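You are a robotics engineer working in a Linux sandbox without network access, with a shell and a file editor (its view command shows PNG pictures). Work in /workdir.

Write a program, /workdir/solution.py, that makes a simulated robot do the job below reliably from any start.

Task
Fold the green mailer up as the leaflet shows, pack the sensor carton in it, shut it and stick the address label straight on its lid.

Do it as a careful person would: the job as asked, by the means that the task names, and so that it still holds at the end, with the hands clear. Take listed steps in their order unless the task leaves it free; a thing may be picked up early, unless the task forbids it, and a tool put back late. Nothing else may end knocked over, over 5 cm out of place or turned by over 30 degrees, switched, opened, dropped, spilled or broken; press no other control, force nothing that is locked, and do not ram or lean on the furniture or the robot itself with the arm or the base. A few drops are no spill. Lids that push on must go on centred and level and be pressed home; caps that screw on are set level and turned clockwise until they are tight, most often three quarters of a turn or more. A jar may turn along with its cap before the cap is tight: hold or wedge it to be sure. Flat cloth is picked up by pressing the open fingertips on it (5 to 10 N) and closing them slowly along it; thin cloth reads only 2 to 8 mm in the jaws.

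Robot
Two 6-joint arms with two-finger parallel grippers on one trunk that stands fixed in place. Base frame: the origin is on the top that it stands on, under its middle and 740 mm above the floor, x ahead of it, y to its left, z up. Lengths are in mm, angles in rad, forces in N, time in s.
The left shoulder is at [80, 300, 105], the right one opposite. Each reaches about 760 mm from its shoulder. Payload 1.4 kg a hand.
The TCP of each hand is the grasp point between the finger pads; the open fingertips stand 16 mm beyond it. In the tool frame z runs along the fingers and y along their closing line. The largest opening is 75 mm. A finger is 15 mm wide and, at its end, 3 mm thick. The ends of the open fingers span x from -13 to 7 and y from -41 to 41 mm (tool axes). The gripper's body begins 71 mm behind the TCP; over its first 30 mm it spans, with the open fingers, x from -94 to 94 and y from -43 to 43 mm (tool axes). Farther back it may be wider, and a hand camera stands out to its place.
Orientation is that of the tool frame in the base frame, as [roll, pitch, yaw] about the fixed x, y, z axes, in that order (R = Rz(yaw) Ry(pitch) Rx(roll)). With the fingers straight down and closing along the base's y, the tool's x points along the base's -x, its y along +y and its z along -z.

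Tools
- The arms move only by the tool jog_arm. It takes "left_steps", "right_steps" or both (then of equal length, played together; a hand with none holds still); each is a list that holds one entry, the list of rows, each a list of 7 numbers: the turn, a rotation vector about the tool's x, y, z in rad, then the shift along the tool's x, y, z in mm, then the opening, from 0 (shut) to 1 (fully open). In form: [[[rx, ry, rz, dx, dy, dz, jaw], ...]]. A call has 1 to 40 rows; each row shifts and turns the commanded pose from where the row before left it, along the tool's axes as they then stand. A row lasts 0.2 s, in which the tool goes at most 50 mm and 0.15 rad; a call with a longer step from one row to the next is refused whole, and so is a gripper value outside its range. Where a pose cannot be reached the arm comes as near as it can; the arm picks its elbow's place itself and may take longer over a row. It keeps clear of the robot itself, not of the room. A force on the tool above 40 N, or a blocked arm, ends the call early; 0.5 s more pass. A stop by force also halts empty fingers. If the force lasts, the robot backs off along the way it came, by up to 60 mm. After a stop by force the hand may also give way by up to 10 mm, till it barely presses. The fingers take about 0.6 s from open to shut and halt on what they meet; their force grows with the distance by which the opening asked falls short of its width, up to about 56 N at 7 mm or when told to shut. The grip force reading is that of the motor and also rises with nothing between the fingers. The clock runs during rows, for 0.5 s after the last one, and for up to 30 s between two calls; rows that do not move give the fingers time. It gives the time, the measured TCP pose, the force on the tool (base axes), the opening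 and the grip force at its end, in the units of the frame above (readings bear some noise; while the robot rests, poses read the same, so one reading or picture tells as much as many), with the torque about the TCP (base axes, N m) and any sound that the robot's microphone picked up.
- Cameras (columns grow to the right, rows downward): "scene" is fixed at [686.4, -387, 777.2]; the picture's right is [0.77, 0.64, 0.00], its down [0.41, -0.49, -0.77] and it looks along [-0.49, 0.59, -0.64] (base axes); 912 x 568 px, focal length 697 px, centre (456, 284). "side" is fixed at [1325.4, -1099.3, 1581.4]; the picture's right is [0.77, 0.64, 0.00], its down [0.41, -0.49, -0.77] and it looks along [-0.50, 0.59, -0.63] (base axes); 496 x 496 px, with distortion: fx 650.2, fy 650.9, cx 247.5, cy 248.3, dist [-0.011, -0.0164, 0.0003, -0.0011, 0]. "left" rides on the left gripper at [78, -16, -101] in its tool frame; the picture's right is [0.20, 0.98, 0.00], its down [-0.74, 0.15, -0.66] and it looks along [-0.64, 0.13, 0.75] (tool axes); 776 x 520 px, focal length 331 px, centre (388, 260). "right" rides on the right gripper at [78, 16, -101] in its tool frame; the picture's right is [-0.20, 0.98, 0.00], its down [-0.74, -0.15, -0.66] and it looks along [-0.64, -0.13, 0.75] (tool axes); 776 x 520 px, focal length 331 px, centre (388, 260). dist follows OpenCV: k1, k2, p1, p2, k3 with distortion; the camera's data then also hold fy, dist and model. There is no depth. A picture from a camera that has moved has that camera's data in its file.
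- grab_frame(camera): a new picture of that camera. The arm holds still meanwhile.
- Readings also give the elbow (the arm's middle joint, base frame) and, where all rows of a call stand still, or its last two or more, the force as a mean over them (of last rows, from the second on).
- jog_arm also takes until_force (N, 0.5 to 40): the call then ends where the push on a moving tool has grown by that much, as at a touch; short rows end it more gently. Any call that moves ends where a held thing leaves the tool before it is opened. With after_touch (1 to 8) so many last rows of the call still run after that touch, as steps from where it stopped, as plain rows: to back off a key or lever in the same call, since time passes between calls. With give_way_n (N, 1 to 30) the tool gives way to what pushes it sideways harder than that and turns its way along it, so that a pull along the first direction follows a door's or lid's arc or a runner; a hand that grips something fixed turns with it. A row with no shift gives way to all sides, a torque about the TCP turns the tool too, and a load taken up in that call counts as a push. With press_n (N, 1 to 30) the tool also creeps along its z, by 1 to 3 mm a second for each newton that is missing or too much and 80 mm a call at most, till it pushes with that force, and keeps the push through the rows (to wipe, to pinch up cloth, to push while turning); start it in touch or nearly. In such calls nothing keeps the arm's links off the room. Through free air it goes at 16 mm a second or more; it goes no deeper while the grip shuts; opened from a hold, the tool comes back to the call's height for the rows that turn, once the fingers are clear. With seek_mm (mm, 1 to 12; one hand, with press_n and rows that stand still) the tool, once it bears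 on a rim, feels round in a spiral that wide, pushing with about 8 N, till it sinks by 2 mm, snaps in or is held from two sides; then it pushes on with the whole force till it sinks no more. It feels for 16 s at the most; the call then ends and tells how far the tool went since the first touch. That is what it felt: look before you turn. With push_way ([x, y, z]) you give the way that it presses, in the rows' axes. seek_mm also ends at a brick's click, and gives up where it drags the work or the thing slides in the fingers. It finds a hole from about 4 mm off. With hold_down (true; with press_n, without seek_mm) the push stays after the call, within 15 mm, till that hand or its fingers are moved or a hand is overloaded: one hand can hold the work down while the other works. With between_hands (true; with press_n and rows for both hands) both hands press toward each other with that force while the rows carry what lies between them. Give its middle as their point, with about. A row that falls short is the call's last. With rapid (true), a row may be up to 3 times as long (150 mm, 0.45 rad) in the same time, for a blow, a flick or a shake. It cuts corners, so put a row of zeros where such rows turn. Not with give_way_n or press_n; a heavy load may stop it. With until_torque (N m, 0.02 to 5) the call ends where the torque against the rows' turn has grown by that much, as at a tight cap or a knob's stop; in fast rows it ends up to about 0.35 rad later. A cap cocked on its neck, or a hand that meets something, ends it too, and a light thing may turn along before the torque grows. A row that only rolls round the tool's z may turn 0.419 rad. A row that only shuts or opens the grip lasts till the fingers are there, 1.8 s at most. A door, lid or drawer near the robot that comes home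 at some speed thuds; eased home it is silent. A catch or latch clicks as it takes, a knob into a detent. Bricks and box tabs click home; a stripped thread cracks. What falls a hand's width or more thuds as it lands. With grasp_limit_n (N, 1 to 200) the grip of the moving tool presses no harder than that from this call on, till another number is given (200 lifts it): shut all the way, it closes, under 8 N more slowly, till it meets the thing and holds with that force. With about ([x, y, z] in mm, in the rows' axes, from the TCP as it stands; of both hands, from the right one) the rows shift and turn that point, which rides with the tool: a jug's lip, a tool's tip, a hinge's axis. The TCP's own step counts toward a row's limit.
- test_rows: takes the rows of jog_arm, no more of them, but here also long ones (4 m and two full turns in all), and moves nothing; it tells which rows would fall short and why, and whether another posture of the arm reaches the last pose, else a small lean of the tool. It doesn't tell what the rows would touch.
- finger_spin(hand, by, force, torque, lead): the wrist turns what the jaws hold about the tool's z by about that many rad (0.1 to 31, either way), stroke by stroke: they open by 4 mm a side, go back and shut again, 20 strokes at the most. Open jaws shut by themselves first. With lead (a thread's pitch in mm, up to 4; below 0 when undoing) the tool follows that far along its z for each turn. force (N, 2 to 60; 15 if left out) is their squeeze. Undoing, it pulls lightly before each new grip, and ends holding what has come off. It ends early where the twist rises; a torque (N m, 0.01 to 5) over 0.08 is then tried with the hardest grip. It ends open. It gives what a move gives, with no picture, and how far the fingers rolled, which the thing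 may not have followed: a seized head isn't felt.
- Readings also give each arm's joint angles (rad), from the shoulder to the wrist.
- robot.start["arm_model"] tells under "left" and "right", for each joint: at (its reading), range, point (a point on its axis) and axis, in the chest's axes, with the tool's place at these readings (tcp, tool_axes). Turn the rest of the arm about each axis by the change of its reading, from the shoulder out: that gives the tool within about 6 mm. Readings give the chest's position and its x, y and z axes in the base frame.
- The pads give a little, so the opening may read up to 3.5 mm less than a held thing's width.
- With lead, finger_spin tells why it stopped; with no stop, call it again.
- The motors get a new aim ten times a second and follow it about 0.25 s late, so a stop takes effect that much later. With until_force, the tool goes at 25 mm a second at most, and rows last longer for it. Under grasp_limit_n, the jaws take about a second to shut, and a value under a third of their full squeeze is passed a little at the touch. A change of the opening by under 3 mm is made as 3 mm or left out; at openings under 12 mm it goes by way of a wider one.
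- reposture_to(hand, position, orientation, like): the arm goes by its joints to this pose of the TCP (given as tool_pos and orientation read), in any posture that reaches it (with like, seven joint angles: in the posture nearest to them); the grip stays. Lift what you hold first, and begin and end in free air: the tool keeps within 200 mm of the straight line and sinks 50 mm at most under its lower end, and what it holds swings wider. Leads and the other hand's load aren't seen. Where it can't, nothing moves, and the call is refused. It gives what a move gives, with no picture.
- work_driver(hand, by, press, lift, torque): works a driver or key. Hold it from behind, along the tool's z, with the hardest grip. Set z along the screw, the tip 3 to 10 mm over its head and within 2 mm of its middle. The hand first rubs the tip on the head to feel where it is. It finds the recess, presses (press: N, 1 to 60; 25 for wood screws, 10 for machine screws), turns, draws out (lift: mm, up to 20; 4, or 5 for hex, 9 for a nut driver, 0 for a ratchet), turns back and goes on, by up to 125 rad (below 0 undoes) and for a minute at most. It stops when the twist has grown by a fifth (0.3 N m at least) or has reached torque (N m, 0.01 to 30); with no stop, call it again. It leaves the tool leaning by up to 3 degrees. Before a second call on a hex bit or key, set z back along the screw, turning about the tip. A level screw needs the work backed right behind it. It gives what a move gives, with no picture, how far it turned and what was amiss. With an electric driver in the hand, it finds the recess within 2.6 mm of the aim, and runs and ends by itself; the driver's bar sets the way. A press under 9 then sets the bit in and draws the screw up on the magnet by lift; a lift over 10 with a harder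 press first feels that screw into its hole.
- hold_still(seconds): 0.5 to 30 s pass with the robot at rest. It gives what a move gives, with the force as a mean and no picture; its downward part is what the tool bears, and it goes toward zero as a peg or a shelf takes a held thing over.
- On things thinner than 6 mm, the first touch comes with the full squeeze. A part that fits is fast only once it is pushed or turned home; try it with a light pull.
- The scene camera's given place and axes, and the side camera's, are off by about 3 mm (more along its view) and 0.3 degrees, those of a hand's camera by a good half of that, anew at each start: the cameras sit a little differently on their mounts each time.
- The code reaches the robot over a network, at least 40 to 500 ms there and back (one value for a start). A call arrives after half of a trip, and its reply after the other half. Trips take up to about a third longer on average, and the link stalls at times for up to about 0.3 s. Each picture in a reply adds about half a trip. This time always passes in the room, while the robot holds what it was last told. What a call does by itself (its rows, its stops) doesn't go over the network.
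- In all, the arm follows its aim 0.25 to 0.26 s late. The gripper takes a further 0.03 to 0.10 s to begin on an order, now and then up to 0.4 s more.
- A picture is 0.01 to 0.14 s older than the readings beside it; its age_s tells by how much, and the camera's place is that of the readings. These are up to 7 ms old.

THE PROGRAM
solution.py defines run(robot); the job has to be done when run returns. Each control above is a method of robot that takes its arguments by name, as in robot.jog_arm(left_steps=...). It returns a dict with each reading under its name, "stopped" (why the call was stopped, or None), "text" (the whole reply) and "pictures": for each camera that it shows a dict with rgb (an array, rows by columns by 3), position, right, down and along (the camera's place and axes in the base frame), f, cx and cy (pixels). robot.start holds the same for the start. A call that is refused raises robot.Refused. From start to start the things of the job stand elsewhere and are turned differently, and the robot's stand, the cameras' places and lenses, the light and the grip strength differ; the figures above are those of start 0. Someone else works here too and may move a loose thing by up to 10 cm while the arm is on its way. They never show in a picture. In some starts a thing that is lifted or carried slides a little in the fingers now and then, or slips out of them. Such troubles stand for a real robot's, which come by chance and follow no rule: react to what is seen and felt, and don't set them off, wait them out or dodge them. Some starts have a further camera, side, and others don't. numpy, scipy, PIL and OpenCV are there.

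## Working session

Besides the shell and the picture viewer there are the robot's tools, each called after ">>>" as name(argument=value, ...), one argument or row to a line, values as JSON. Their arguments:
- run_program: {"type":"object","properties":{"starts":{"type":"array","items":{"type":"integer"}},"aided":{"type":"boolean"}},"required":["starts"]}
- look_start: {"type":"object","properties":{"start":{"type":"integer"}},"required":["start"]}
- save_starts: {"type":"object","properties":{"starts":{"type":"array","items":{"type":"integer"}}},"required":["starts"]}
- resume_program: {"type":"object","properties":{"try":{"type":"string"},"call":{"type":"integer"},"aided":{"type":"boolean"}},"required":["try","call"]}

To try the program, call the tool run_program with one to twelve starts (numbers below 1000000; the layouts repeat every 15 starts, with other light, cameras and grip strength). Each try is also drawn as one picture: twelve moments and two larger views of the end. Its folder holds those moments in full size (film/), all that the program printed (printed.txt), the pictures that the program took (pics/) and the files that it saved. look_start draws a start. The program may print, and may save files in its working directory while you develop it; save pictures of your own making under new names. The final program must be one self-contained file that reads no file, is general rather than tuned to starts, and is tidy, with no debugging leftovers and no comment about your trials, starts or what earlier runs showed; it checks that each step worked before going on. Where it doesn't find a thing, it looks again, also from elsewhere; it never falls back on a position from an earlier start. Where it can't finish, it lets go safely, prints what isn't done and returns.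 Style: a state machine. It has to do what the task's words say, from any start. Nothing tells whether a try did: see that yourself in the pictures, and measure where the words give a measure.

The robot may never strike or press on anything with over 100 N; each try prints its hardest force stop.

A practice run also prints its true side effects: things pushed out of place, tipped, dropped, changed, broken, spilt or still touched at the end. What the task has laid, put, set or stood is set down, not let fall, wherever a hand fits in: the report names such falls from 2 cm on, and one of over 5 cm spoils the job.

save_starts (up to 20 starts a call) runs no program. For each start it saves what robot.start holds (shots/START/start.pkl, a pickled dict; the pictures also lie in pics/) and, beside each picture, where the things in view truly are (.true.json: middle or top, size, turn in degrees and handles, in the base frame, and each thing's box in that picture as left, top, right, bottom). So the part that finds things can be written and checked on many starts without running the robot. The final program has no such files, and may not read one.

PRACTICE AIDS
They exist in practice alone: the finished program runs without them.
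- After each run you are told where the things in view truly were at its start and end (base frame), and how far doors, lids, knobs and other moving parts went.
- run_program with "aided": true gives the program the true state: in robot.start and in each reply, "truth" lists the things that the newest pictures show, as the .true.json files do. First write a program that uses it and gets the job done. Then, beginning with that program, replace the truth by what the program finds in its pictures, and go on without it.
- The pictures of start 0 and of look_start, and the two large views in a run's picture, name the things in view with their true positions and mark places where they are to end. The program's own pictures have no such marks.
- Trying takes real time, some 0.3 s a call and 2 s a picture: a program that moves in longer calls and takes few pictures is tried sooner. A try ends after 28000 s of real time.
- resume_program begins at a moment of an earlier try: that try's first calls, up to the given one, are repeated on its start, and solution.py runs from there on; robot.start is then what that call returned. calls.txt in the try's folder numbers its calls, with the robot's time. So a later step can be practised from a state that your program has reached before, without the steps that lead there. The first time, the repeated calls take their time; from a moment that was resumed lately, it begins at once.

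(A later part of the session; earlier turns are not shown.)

View /workdir/v/m.png

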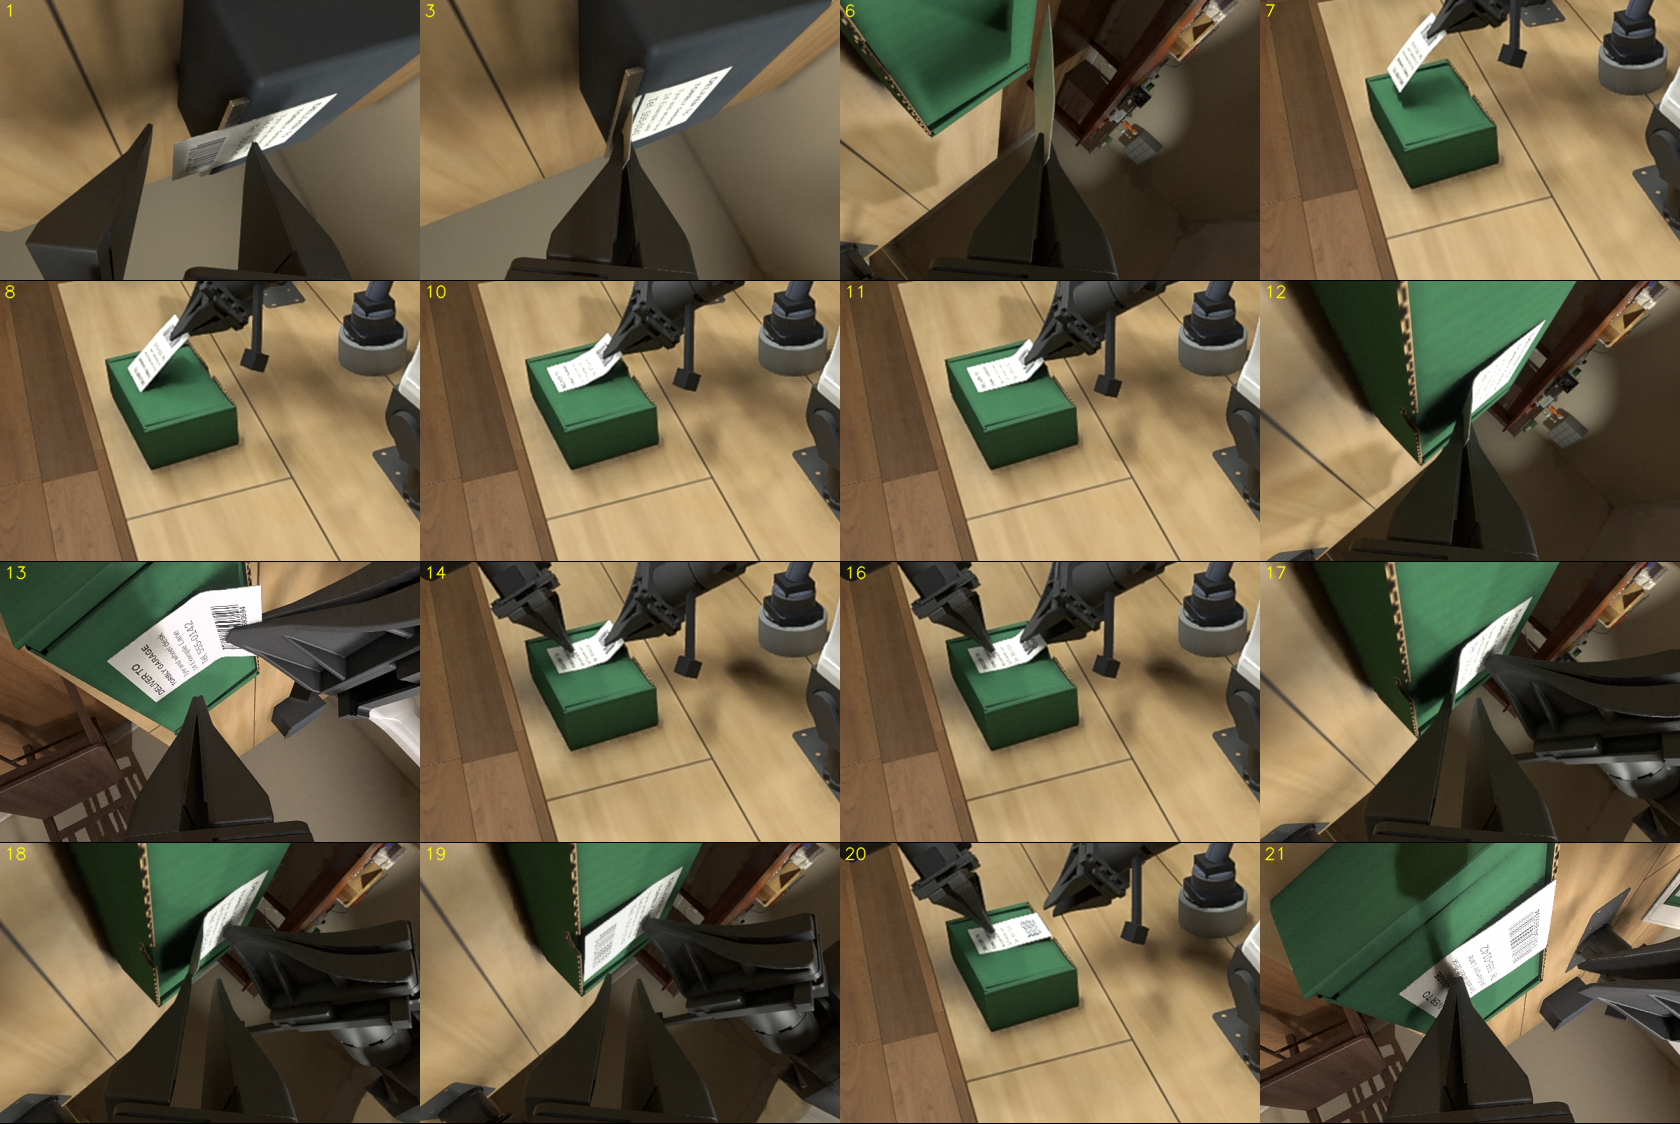

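```bash
cd /workdir/runs; for r in 023_start1 024_start1 026_start1 027_start1 028_start1; do echo "== $r"; cut -c1-170 $r/printed.txt | head -48; done
```

```text
== 023_start1
edge 394.0
CHECKPOINT cal 18
   look 9 l [103 107] err [-3.8 -0.2  0.2]
  slide the blank (90, 90, 0) l [-0.8  0.1 49.6] F[-1. -0. -0.] gap 0.0/45  | [199. 242.  13.] 0 c20
  slid l [127.3 -32.9   1.4] F[-2. -1.  3.] gap 0.0/45  | [274. 244.  12.] 0 c21
   look 10 sl [286 294] err [-4.1  0.3 -0.1]
  done  | [275. 244.  12.] 0 c24
   look 12 l [154 155] err [-4.3  0.2 -0. ]
  slide the blank (0, 90, 180) l [ 2.   0.3 48.9] F[-2.  0.  0.] gap 0.0/45  | [275. 244.  12.] 0 c26
  slid l [ 52.9 -13.2   1.7] F[-3.  0.  3.] gap 0.0/45  | [304. 242.  11.] 0 c27
   look 13 sl [357 360] err [-4.6 -0.3  0.1]
  done  | [305. 242.  11.] 0 c30
   look 15 l [107 107] err [-4.6 -0.3  0.1]
  lift the front wall (-30, 45, -1) l [ 84.  -28.8  37.1] F[-1. -1.  0.] gap 75.0/0  | [305. 242.  11.] 0 c32
  pressed l [ 90.8 -32.3  -7.1] F[-0.  0. 17.] gap 75.0/1  | [305. 242.  11.] 0 c35
  pinched l [ 85.8 -32.2  -5.9] F[ 2.  0. 18.] gap 61.7/10  | [306. 242.  11.] 0 c36
  swung l [ 67.2 -31.6  16.8] F[ 6.  0. 16.] gap 53.6/5 FR=51 | [300. 240.  11.] 0 c37
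   look 16 sl [235 241] err [-3.8 -0.2 -0.2]
  done FR=26 | [294. 239.  11.] 0 c42
   look 18 l [109 111] err [-3.8 -0.1 -0.2]
  lift the front wall (-60, 45, -1) l [ 77.6 -59.7  72. ] F[-2.  1.  0.] gap 74.7/0 FR=26 | [294. 239.  11.] 0 c44
  pressed l [ 79.9 -61.9   1.8] F[ 0.  0. 16.] gap 74.7/0 FR=26 | [294. 239.  11.] 0 c46
  pinched l [ 76.5 -62.2   1.6] F[-0. -1. 17.] gap 66.0/8 FR=26 | [295. 239.  11.] 0 c47
  swung l [ 64.4 -62.8  19.3] F[ 6.  1. 15.] gap 47.4/8 FR=73 | [289. 238.  10.] 0 c48
   look 19 sl [270 272] err [-4.2 -0.  -0.2]
  done FR=40 | [284. 237.  10.] 0 c53
CHECKPOINT lift 53
   look 21 l [170 176] err [-4.1  0.1 -0.2]
  drag the mailer (((92.5, -55), 10, 1), np.float64(73.78029244243425), 14) l [ 95.7 -55.4  55.4] F[-2. -0. -1.] gap 32.5/0 FR=40 | [284. 237.  10.] 0 c55
  around l [ 88.1 -53.9  21.5] F[-0.  1.  1.] gap 32.5/0 FR=40 | [284. 237.  10.] 0 c56
  gripped l [ 63.  -55.2  42.6] F[0. 2. 6.] gap 3.4/59 FR=53 | [258. 231.   9.] 0 c58
  dragged 14 of 14 l [ -53.5 -102.1   54.7] F[-1.  0. 13.] gap 1.9/59 FR=85 | [ 313.   83. -177.] 0 c59
   look 22 sl [425 447] err [-3.9 -1.7 -0.3]
  after drag FR=49 | [ 318.   84. -178.] 0 c62
   look 24 l [ 82 111] err [-3.5 -2.  -0.3]
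  drag the mailer (((92.5, 0), -10, 1), np.float64(49.06537133339975), 1) l [101.5   0.7  54.9] F[-1. -1.  0.] gap 17.4/0 FR=49 | [ 318.   84. -178.] 0 c64
  around l [79.3 -0.1 31.4] F[-1. -2.  1.] gap 17.4/0 FR=49 | [ 318.   84. -178.] 0 c65
  gripped l [79.1  0.2 30.4] F[-0. -0.  0.] gap 2.5/59 FR=49 | [ 319.   83. -178.] 0 c66
  dragged 1 of 1 l [67.4  9.6 40.2] F[-0.  2.  0.] gap 2.5/59 FR=86 | [ 311.   74. -179.] 0 c67
   look 25 sl [456 478] err [-3.7 -0.4  0.1]
  after drag FR=49 | [ 319.   73. -179.] 0 c70
   look 27 l [ 86 110] err [-3.3 -0.3  0.1]
  drag the mailer (((92.5, 0), -10, 1), np.float64(49.248032858404926), 1) l [104.    1.4  56. ] F[-0.  0.  0.] gap 17.1/0 FR=49 | [ 319.   73. -179.] 0 c72
  around l [80.3  0.8 31.2] F[-0. -0.  1.] gap 17.1/0 FR=49 | [ 319.   73. -179.] 0 c73
  gripped l [79.4  0.4 30.9] F[-0. -0. -0.] gap 2.5/59 FR=48 | [ 319.   74. -179.] 0 c74
  dragged 1 of 1 l [65.6  3.9 40. ] F[ 1. -0.  1.] gap 2.5/59 FR=86 | [ 314.   70. -179.] 0 c75
   look 28 sl [460 478] err [-3.7 -0.4 -0.3]
  after drag FR=49 | [ 323.   71. -179.] 0 c78
== 024_start1
  start FR=83 | [ 326.   72. -179.] 0 c97
   look 0 l [115 123] err [-3.  -0.5 -0.1]
  hold ((10,0),90.0,75,180) l [10.4 -2.2  4.4] F[-1.  0. 18.] gap 0.0/45 FR=83 | [ 326.   72. -179.] 0 c100
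   look 1 r [84 90] err [-3.9 -0.   0. ]
  raise the back wall (('wing',1),((-180,103),0,1),15,0) r [-181.3  141.8    9.6] F[-3.  0.  0.] gap 22.9/0 FR=83 | [ 326.   72. -179.] 0 c102
  around r [-181.1  103.2    0.4] F[-0. -1.  0.] gap 22.9/0 FR=83 | [ 326.   72. -179.] 0 c103
  gripped r [-179.4  102.9    5.6] F[ 1.  0. -0.] gap 2.2/49 FR=82 | [ 326.   72. -179.] 0 c105
  TEXT 106 None ['the left forearm leant on something, up to 6 N']
  up r [-62.6 105.8 121.6] F[6. 3. 2.] gap 2.2/49 FR=82 BA=79 LI=10 TU=-10 | [326.  71. 179.] 0 c106
  TEXT 107 None ['the left forearm leant on something, up to 5 N']
  TEXT 108 None ['the left forearm leant on something, up to 4 N']
   look 2 sr [302 319] err [-3.2 -0.1 -0.5]
CHECKPOINT raise 112
   look 4 r [ 92 108] err [-3.   0.  -0.5]
  fold the back wall (('wing',1),((-180,103),15,1),(13.41181040095321),-12) r [-149.7  139.9   83.3] F[ 2. -1.  1.] gap 22.0/0 FR=82 BA=38 | [ 326.   71. -180.] 0 c115
  around r [-154.   103.1   79.6] F[-2. -0.  0.] gap 22.0/0 FR=82 BA=38 | [ 326.   71. -180.] 0 c116
  gripped r [-147.5  103.9   80.7] F[-1. -0.  0.] gap 2.2/59 FR=82 BA=37 | [325.  72. 179.] 0 c118
  over r [ 38.8 102.7  89.7] F[-3. -3. 10.] gap 2.2/59 FR=82 BA=136 LI=-6 | [ 303.   74. -177.] 0 c119
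  returned r [-77.  102.3 119.4] F[ 1.  0. -0.] gap 1.9/59 FR=82 BA=76 | [ 316.   74. -180.] 1 c121
   look 5 sr [ 81 218] err [  1.  -10.1   0.5] BA+6 be++2 LI-2 [w+=-4]
   ADOPT
CHECKPOINT back 126
   look 9 r [122 140] err [-0.4  0.1 -0.1]
  hold ((30,60.0),-60.0,45,180) r [28.9 63.8  6. ] F[ 0.  0. 20.] gap 0.0/45 FR=82 BA=75 | [316.  74. 179.] 0 c129
   look 10 l [65 82] err [-1.7 -0.7 -0.3]
  fold an ear (145,(([0,25,50,68,72,82.]),([51,44,49,50,48,42.]),([-60,-85,-120,-145 l [ -95.2 -138.5   49.3] F[0. 1. 1.] gap 0.0/45 FR=82 BA=75 | [316.  74. 179.] 0 c131
  swept l [-42.3 -49.8  42.3] F[0. 1. 0.] gap 0.0/45 FR=82 BA=64 be-=143 | [316.  74. 179.] 0 c132
  trimmed l [-37.6 -55.5  34.8] F[ 0. -0.  0.] gap 0.0/46 FR=82 BA=64 be-=138 | [316.  74. 179.] 0 c134
   look 11 sl [ 77 243] err [-2.   1.  -0.2] BA+11 be-+9 LI+2
   ADOPT
CHECKPOINT be- 141
   look 15 l [152 166] err [-0.5 -0.1 -0.2]
  hold ((30,-60.0),60.0,60,180) l [ 27.4 -62.4   5.5] F[ 0.  0. 19.] gap 0.0/45 FR=82 BA=64 be-=79 | [316.  74. 179.] 0 c145
   look 16 r [82 84] err [-0.7  0.4  0. ]
  fold an ear (145,(([-10,15,40,58,62,72.]),([51,44,49,50,48,42.]),([-48,-73,-108,-1 r [-102.7  136.4   45.2] F[-0. -0.  0.] gap 0.0/46 FR=82 BA=64 be-=79 | [316.  74. 17
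  swept r [-47.4  51.7  42.4] F[-1. -2.  0.] gap 0.0/45 FR=82 BA=63 be+=146 be-=79 | [316.  74. 179.] 0 c148
  trimmed r [-44.2  55.1  34. ] F[ 0.  1. -0.] gap 0.0/46 FR=82 BA=63 be+=144 be-=79 | [316.  74. 179.] 0 c150
   look 17 sr [318 345] err [1.5 1.2 0.1]
CHECKPOINT be+ 155
   look 19 l [184 195] err [1.2 0.6 0.1]
  hold ((15,-60.0),150.0,75,180) l [ 16.6 -61.5   3.9] F[ 0. -1. 17.] gap 0.0/45 FR=82 BA=63 be+=84 be-=79 | [316.  74. 179.] 0 c159
   look 20 r [131 157] err [ 0.4  1.3 -0.3]
  fold an ear (145,([[0,0,0,0,0,0.],[50,50,50,50,50,50.],[180,180,180,180,180,180.]] r [ 81.3 140.9  53. ] F[ 0. -0.  0.] gap 0.0/46 FR=82 BA=63 be+=84 be-=79 | [316.  74
  swept r [49.1 53.1 32.6] F[-0. -1. -0.] gap 0.0/45 FR=90 fe+=7 BA=65 be+=84 be-=79 | [ 327.   82. -173.] 0 c162
  trimmed r [41.5 53.8 32.6] F[-3. -0.  1.] gap 0.0/45 FR=97 fe+=7 BA=65 be+=84 be-=79 | [ 327.   82. -173.] 0 c164
   look 21 sr [299 393] err [-0.8 -1.1 -0.5] fe++80
   ADOPT
CHECKPOINT fe+ 171
== 026_start1
  start FR=82 BA=38 | [ 326.   71. -180.] 0 c112
   look 0 r [23 30] err [-3.2 -0.3 -0.5]
  fold the back wall (('wing',1),((-180,103),15,1),(1.4118104009532095),-12) r [-152.4  139.2   79.4] F[ 2. -0.  0.] gap 18.0/0 FR=82 BA=38 | [ 326.   71. -180.] 0 c115
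  around r [-153.3  103.6   75.3] F[ 1. -1. -0.] gap 18.0/0 FR=82 BA=38 | [ 326.   71. -180.] 0 c116
  gripped r [-153.3  102.8   76.3] F[2. 0. 1.] gap 1.9/59 FR=82 BA=38 | [ 327.   71. -180.] 0 c117
  over r [ 44.8 101.7  82.6] F[-3. -3. 11.] gap 2.2/59 FR=82 BA=137 be+=-2 | [ 303.   75. -176.] 0 c118
  returned r [-59.8 103.9 121.6] F[-1. -0. -1.] gap 1.9/59 FR=82 BA=83 | [ 314.   72. -180.] 1 c120
   look 1 sr [ 92 212] err [ 0.2 -9.6  0.6] BA+4 [w+=-4]
   ADOPT
  back FR=82 BA=81 | [ 314.   72. -180.] 0 c125
CHECKPOINT back 125
   look 5 l [ 83 116] err [-0.4  0.   0.2] [w+=6]
  take the mailer (((97.5,-38),-44,1),) l [ 63.6 -37.   75.4] F[0. 1. 0.] gap 17.1/0 FR=82 BA=81 | [ 314.   72. -180.] 0 c128
  around l [ 60.6 -36.8  46.2] F[ 0. -1.  1.] gap 17.1/0 FR=82 BA=81 | [ 314.   72. -180.] 0 c129
  gripped l [ 60.4 -37.1  45.4] F[-2. -1.  1.] gap 2.5/59 FR=82 BA=80 | [ 315.   72. -180.] 0 c130
  holds l [ 57.8 -41.9  43.1] F[-0.  1. 17.] gap 2.5/59 FR=89 BA=79 | [ 332.   52. -180.] 0 c133
   look 6 s [75 92] err [-0.1  0.2  0.3] [w+=6]
   look 7 r [59 82] err [0.1 0.5 0.2] [w+=7]
  fold an ear (147,(([0,25,50,68,72,82.]),([45,38,43,44,42,36.]),([-48,-73,-108,-133 r [-89.1 143.7  43. ] F[-0. -1.  0.] gap 0.0/18 FR=89 BA=79 | [ 332.   52. -180.] 0 c
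  swept r [-39.3  47.9  34.4] F[-0. -2.  1.] gap 0.0/20 FR=89 BA=70 be+=147 | [ 332.   52. -180.] 0 c137
  trimmed r [-33.   53.2  23.2] F[ 0.  0. -1.] gap 0.0/20 FR=89 BA=69 be+=142 | [ 332.   52. -180.] 0 c139
   look 8 sr [158 219] err [0.4 0.1 0.2] BA+11 be++6 [w+=7]
   ADOPT
  ear FR=89 BA=69 be+=82 | [ 332.   52. -180.] 0 c145
   look 12 r [160 171] err [0.1 0.  0.2]
  fold an ear (147,([[-5,-5,-5,-5,-5,-5.],[50,50,50,50,50,50.],[180,180,180,180,180, r [ 80.2 141.8  40.8] F[-1.  0. -1.] gap 0.0/20 FR=89 BA=69 be+=82 | [ 332.   52. -18
  swept r [40.  50.3 18.7] F[ 1. -1.  1.] gap 0.0/20 FR=89 fe+=162 BA=69 be+=82 | [ 332.   52. -180.] 0 c148
  trimmed r [27.4 54.5 14.3] F[-2. -1. -1.] gap 0.0/20 FR=89 fe+=147 BA=69 be+=82 | [ 332.   52. -180.] 0 c150
   look 13 sr [292 318] err [ 0.2 -0.   0.3] fe++2
  ear FR=89 fe+=86 BA=69 be+=82 | [ 332.   52. -180.] 0 c154
   look 15 r [  0 145] err [ 6.2 -1.  -2.7] FR+7 fe++2
   ADOPT
  take the mailer (((97.5,38),44,-1),) r [54.2 37.  75.1] F[ 0. -1.  1.] gap 17.1/0 FR=82 fe+=86 BA=71 be+=82 | [ 326.   53. -177.] 0 c159
  around r [64.4 39.3 44.4] F[ 0. -0.  0.] gap 20.1/0 FR=82 fe+=86 BA=71 be+=82 | [ 326.   53. -177.] 0 c160
  gripped r [59.1 38.6 41.3] F[-1. -0.  1.] gap 2.5/59 FR=89 fe+=86 BA=71 be+=82 | [ 321.   54. -177.] 0 c162
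  holds r [61.8 40.7 38.1] F[-0.  1. 14.] gap 2.5/59 FR=89 fe+=86 BA=71 be+=82 | [ 328.  -49. -179.] 0 c164
   look 17 s [153 179] err [ 0.2 -0.9 -0.5]
   look 18 l [79 80] err [-0.  -1.4 -0.6]
  fold an ear (147,(([-10,15,40,58,62,72.]),([51,44,49,50,48,42.]),([-48,-73,-108,-1 l [ -97.7 -140.3   39.9] F[-1.  0. -0.] gap 0.0/45 FR=89 fe+=86 BA=71 be+=82 | [ 328.
  swept l [-44.  -48.6  38. ] F[-1.  1.  0.] gap 0.0/46 FR=89 fe+=86 BA=68 be+=82 be-=148 | [ 328.  -49. -179.] 0 c168
  trimmed l [-37.6 -53.   27.1] F[ 1. -1.  0.] gap 0.0/46 FR=89 fe+=86 BA=68 be+=82 be-=143 | [ 328.  -50. -179.] 0 c170
   look 19 sl [ 96 291] err [2.  1.  0.1] BA+4
  ear FR=89 fe+=86 BA=68 be+=82 be-=83 | [ 328.  -50. -179.] 0 c174
   look 21 l [ 73 114] err [2.9 1.2 0.2] BA+4
  fold an ear (147,([[-20,-20,-20,-20,-20,-20.],[50,50,50,50,50,50.],[180,180,180,18 l [  83.6 -138.8   43.1] F[-2. -0. -0.] gap 0.0/45 FR=89 fe+=86 BA=68 be+=82 be-=83 |
  swept l [ 38.3 -50.5  17.9] F[1. 0. 0.] gap 0.0/45 FR=89 fe+=86 fe-=156 BA=68 be+=82 be-=83 | [ 328.  -50. -179.] 0 c177
  trimmed l [ 28.7 -53.4  14.9] F[-0.  1. -1.] gap 0.0/45 FR=89 fe+=86 fe-=143 BA=68 be+=82 be-=83 | [ 328.  -50. -179.] 0 c179
   look 22 sl [ 78 253] err [3.6 7.2 0.2] fe-+6 BA+3
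== 027_start1
  start FR=83 fe+=68 fe-=82 BA=68 be+=82 be-=82 | [ 324.  -55. -177.] 0 c188
   look 0 l [71 75] err [ 0.4 -0.6 -0.3]
  tip the mailer (((88.5,-55),0,1),) l [ 64.8 -59.4  73.3] F[ 1.  0. -1.] gap 17.1/0 FR=83 fe+=68 fe-=82 BA=68 be+=82 be-=82 | [ 324.  -55. -177.] 0 c191
  around l [ 60.7 -53.   38.1] F[ 0.  1. -0.] gap 17.1/0 FR=83 fe+=68 fe-=82 BA=68 be+=82 be-=82 | [ 324.  -55. -177.] 0 c192
  gripped l [ 59.8 -52.7  38. ] F[ 0. -1.  2.] gap 2.5/59 FR=82 fe+=68 fe-=82 BA=68 be+=82 be-=82 | [ 323.  -55. -177.] 0 c193
  tipped l [ 57.5 -94.1  50.6] F[-1.  0.  6.] gap 2.5/59 FR=88 fe+=68 fe-=85 o-=52 BA=68 be+=82 be-=82 | [ 322.  -21. -177.] 52 c194
  down l [ 56.6 -53.4  39. ] F[-2.  0.  0.] gap 2.5/59 FR=88 fe+=68 fe-=82 o-=27 BA=68 be+=82 be-=82 | [ 324.  -55. -177.] 1 c196
   look 1 sl [214 259] err [ 0.2 -0.6 -0.3]
  tip FR=83 fe+=68 fe-=82 o-=27 BA=68 be+=82 be-=82 | [ 324.  -55. -177.] 0 c199
CHECKPOINT tip 199
   look 3 r [130 147] err [-0.1 -0.  -0.3]
  take the mailer (((97.5,38),44,-1),) r [65.1 40.  74.8] F[0. 0. 0.] gap 17.1/0 FR=83 fe+=68 fe-=82 o-=27 BA=68 be+=82 be-=82 | [ 324.  -55. -177.] 0 c202
  around r [61.5 38.4 44.4] F[-0.  0. -0.] gap 17.1/0 FR=83 fe+=68 fe-=82 o-=27 BA=68 be+=82 be-=82 | [ 324.  -55. -177.] 0 c203
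  gripped r [61.2 38.6 44.3] F[ 0.  1. -1.] gap 2.5/59 FR=82 fe+=68 fe-=82 o-=27 BA=68 be+=82 be-=82 | [ 324.  -55. -177.] 0 c204
  holds r [60.3 41.8 40.1] F[-1. -1. 20.] gap 2.5/59 FR=89 fe+=68 fe-=82 o-=26 BA=68 be+=82 be-=82 | [ 332.  -52. -180.] 0 c207
   look 4 s [171 194] err [-2.2  1.  -0.3]
   look 5 l [ 95 107] err [-2.4  0.5 -0.2]
  around l [-103.6 -103.7  115.5] F[-0. -1. -0.] gap 22.0/0 FR=89 fe+=68 fe-=82 o-=26 BA=68 be+=82 be-=82 | [ 332.  -51. -180.] 0 c211
  gripped l [ -99.1 -104.8  117. ] F[ 3. -1.  1.] gap 2.2/59 FR=89 fe+=68 fe-=82 o-=26 BA=68 be+=82 be-=82 | [ 332.  -51. -180.] 0 c213
  plumb l [ -70.4 -103.9  123.1] F[4. 1. 2.] gap 2.2/60 FR=89 fe+=68 fe-=82 o-=23 BA=85 be+=82 be-=82 LI=-8 | [ 332.  -51. -180.] 0 c214
  returned l [ -62.8 -104.4  123.8] F[2. 2. 0.] gap 2.2/59 FR=89 fe+=68 fe-=82 o-=22 BA=90 be+=82 be-=82 LI=-5 | [ 332.  -52. -180.] 0 c217
   look 6 sl [158 186] err [ 0.1  2.5 -0.7] o-+5 LI+5 [w-=4]
  straight FR=89 fe+=68 fe-=82 o-=22 BA=82 be+=82 be-=82 LI=-5 | [ 332.  -51. -180.] 0 c220
   look 8 l [158 199] err [ 0.8 -0.5 -0.4] o-+5 [w-=3]
  roll up a side ((32,10,12,-1),25) l [  29.3 -229.    30.6] F[-1.  0.  0.] gap 13.9/0 FR=89 fe+=68 fe-=82 o-=22 BA=82 be+=82 be-=82 | [ 332.  -51. -180.] 0 c222
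  roll 0 l [  30.2 -226.1   27.2] F[ 2.  1. -2.] gap 13.9/0 FR=89 fe+=68 fe-=82 o-=22 BA=82 be+=82 be-=82 | [ 332.  -51. -180.] 0 c223
  roll 1 l [  29.9 -190.    30.2] F[ 1.  1. -0.] gap 13.9/0 FR=89 fe+=68 fe-=82 o-=24 BA=82 be+=82 be-=82 | [ 332.  -51. -180.] 0 c224
  roll 2 l [  31.9 -190.6   36.7] F[-1.  0.  0.] gap 13.9/0 FR=89 fe+=68 fe-=82 o-=27 BA=82 be+=82 be-=82 | [ 332.  -51. -180.] 0 c226
  roll 3 l [  31.7 -166.8   65.9] F[ 0.  1. -1.] gap 20.1/0 FR=89 fe+=68 fe-=85 o-=45 t-=3 i-=2 BA=82 be+=82 be-=82 | [ 332.  -51. -180.] 0 c227
  roll 4 l [  31.9 -131.4   77.7] F[ 0.  1. -2.] gap 45.0/0 FR=89 fe+=68 fe-=88 o-=68 t-=5 i-=4 BA=80 be+=82 be-=84 | [ 332.  -51. -180.] 0 c228
  roll 5 l [ 33.2 -91.5  66.7] F[-1.  3.  0.] gap 65.7/0 FR=89 fe+=68 fe-=90 o-=90 t-=13 i-=10 BA=80 be+=82 be-=90 | [ 332.  -51. -180.] 0 c230
  roll 6 l [ 33.8 -82.8  60.2] F[-2.  3.  3.] gap 65.7/1 FR=89 fe+=68 fe-=90 o-=90 t-=45 i-=13 BA=80 be+=82 be-=90 | [ 332.  -51. -180.] 0 c231
  roll 7 l [ 33.6 -78.7  47.4] F[-1.  1.  3.] gap 55.8/0 FR=89 fe+=68 fe-=90 o-=90 t-=70 i-=24 BA=81 be+=82 be-=93 | [ 332.  -51. -180.] 0 c232
  roll 8 l [ 32.8 -75.1  43.4] F[-1.  2.  3.] gap 42.2/1 FR=89 fe+=68 fe-=90 o-=90 t-=83 i-=32 BA=83 be+=82 be-=96 | [ 332.  -51. -180.] 0 c234
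  roll 9 l [ 32.  -77.   41.6] F[-1.  0.  3.] gap 29.8/1 FR=89 fe+=68 fe-=89 o-=89 t-=87 i-=47 BA=83 be+=82 be-=91 | [ 332.  -51. -180.] 0 c235
  roll 10 l [ 32.  -81.3  39.5] F[-1.  3.  2.] gap 18.0/3 FR=89 fe+=68 fe-=89 o-=89 t-=91 i-=69 BA=84 be+=82 be-=90 | [ 332.  -51. -180.] 0 c237
  shut l [ 31.8 -81.2  39.8] F[1. 2. 3.] gap 15.2/48 FR=89 fe+=68 fe-=90 o-=90 t-=85 i-=79 BA=84 be+=82 be-=90 | [ 332.  -51. -180.] 0 c238
   look 14 sl [ 56 123] err [ 1.  -0.3 -0.5] fe--4 o-+38 t-+40 i-+50 [w-=3]
   ADOPT
  rolled FR=89 fe+=68 fe-=86 o-=51 t-=50 i-=40 BA=82 be+=82 be-=83 | [ 332.  -51. -180.] 0 c244
== 028_start1
  start FR=83 fe+=68 fe-=82 o-=27 BA=68 be+=82 be-=82 | [ 324.  -55. -177.] 0 c199
   look 0 r [129 144] err [-0.1  0.1 -0.3]
  take the mailer (((97.5,38),44,-1),) r [65.1 39.8 74.6] F[1. 0. 1.] gap 17.1/0 FR=83 fe+=68 fe-=82 o-=27 BA=68 be+=82 be-=82 | [ 324.  -55. -177.] 0 c202
  around r [62.2 38.7 43.9] F[-0. -0.  1.] gap 17.1/0 FR=83 fe+=68 fe-=82 o-=27 BA=68 be+=82 be-=82 | [ 324.  -55. -177.] 0 c203
  gripped r [62.2 38.  43.2] F[ 0. -0.  0.] gap 2.5/60 FR=82 fe+=68 fe-=82 o-=27 BA=68 be+=82 be-=82 | [ 324.  -55. -177.] 0 c204
  holds r [60.8 39.8 40.5] F[ 0. -2. 18.] gap 2.5/59 FR=89 fe+=68 fe-=82 o-=26 BA=69 be+=82 be-=82 | [ 331.  -50. -180.] 0 c207
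   look 1 s [169 193] err [-2.5  0.4 -0. ] FR+3
   look 2 l [ 94 106] err [-2.6 -0.4  0.1] FR+2
  around l [-103.8 -104.   116.1] F[ 1. -1. -0.] gap 22.0/0 FR=89 fe+=68 fe-=82 o-=26 BA=69 be+=82 be-=82 | [ 331.  -50. -180.] 0 c211
  gripped l [ -99. -104.  117.] F[2. 0. 1.] gap 2.2/58 FR=89 fe+=68 fe-=82 o-=26 BA=68 be+=82 be-=82 | [ 331.  -50. -180.] 0 c213
  plumb l [ -71.1 -103.5  123.8] F[3. 1. 0.] gap 2.2/59 FR=90 fe+=68 fe-=82 o-=22 BA=85 be+=82 be-=82 LI=-8 | [ 331.  -50. -180.] 0 c214
  returned l [ -62.7 -104.2  124.6] F[3. 2. 0.] gap 2.2/59 FR=90 fe+=68 fe-=82 o-=21 BA=89 be+=82 be-=82 LI=-4 | [ 331.  -50. -180.] 1 c217
   look 3 sl [161 182] err [ 0.2  3.3 -0.2] o-+5 [w-=3]
  straight FR=89 fe+=68 fe-=82 o-=21 BA=82 be+=82 be-=82 | [ 331.  -50. -180.] 0 c220
   look 5 l [157 197] err [ 0.8  0.  -0.1] o-+5 [w-=3]
CHECKPOINT pre 222
  rolled l [ 25.9 -78.3  41.7] F[-2.  1.  2.] gap 30.1/1 FR=89 fe+=68 fe-=89 o-=88 t-=77 i-=59 BA=81 be+=82 be-=89 | [ 331.  -50. -180.] 0 c223
CHECKPOINT rolled 223
  at 38 l [ 25.  -77.7  20.4] F[ 2. -2.  2.] gap 24.8/1 FR=89 fe+=68 fe-=89 o-=89 t-=75 i-=86 BA=82 be+=82 be-=89 | [ 331.  -50. -180.] 0 c226
  shut l [ 25.4 -84.4  19.6] F[-0. -0.  3.] gap 8.4/59 FR=89 fe+=68 fe-=90 o-=90 t-=66 i-=114 BA=82 be+=82 be-=90 | [ 331.  -50. -180.] 0 c227
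  wait l [ 25.4 -84.5  19.6] F[ 1. -1.  3.] gap 8.4/59 FR=89 fe+=68 fe-=90 o-=90 t-=66 i-=114 BA=82 be+=82 be-=90 | [ 331.  -50. -180.] 0 c228
  at 48 l [ 26.  -77.5  13.9] F[ 0. -2.  0.] gap 26.4/0 FR=89 fe+=68 fe-=89 o-=89 t-=63 i-=100 BA=82 be+=82 be-=89 | [ 331.  -50. -180.] 0 c232
  shut l [ 26.9 -84.3  13.8] F[1. 1. 2.] gap 8.4/59 FR=89 fe+=68 fe-=90 o-=90 t-=68 i-=112 BA=82 be+=82 be-=90 | [ 331.  -50. -180.] 0 c233
  wait l [ 26.9 -84.3  13.7] F[0. 1. 1.] gap 8.4/60 FR=89 fe+=68 fe-=90 o-=90 t-=68 i-=112 BA=82 be+=82 be-=90 | [ 331.  -50. -180.] 0 c234
  up 6 l [ 27.  -84.3  14. ] F[ 0.  2. -2.] gap 8.4/59 FR=89 fe+=68 fe-=90 o-=90 t-=68 i-=112 BA=82 be+=82 be-=90 | [ 331.  -50. -180.] 0 c236
  up 12 l [ 27.2 -84.7  14.3] F[ 0.  2. -6.] gap 8.4/59 FR=89 fe+=68 fe-=90 o-=90 t-=68 i-=112 BA=82 be+=82 be-=90 | [ 331.  -50. -180.] 0 c237
  up -6 l [ 27.1 -84.2  13.4] F[0. 2. 6.] gap 8.4/59 FR=89 fe+=68 fe-=90 o-=90 t-=68 i-=112 BA=82 be+=82 be-=90 | [ 331.  -50. -180.] 0 c238
  open l [ 27.6 -80.4  13.8] F[1. 0. 1.] gap 30.4/1 FR=89 fe+=68 fe-=89 o-=89 t-=64 i-=101 BA=82 be+=82 be-=89 | [ 331.  -50. -180.] 0 c240
```

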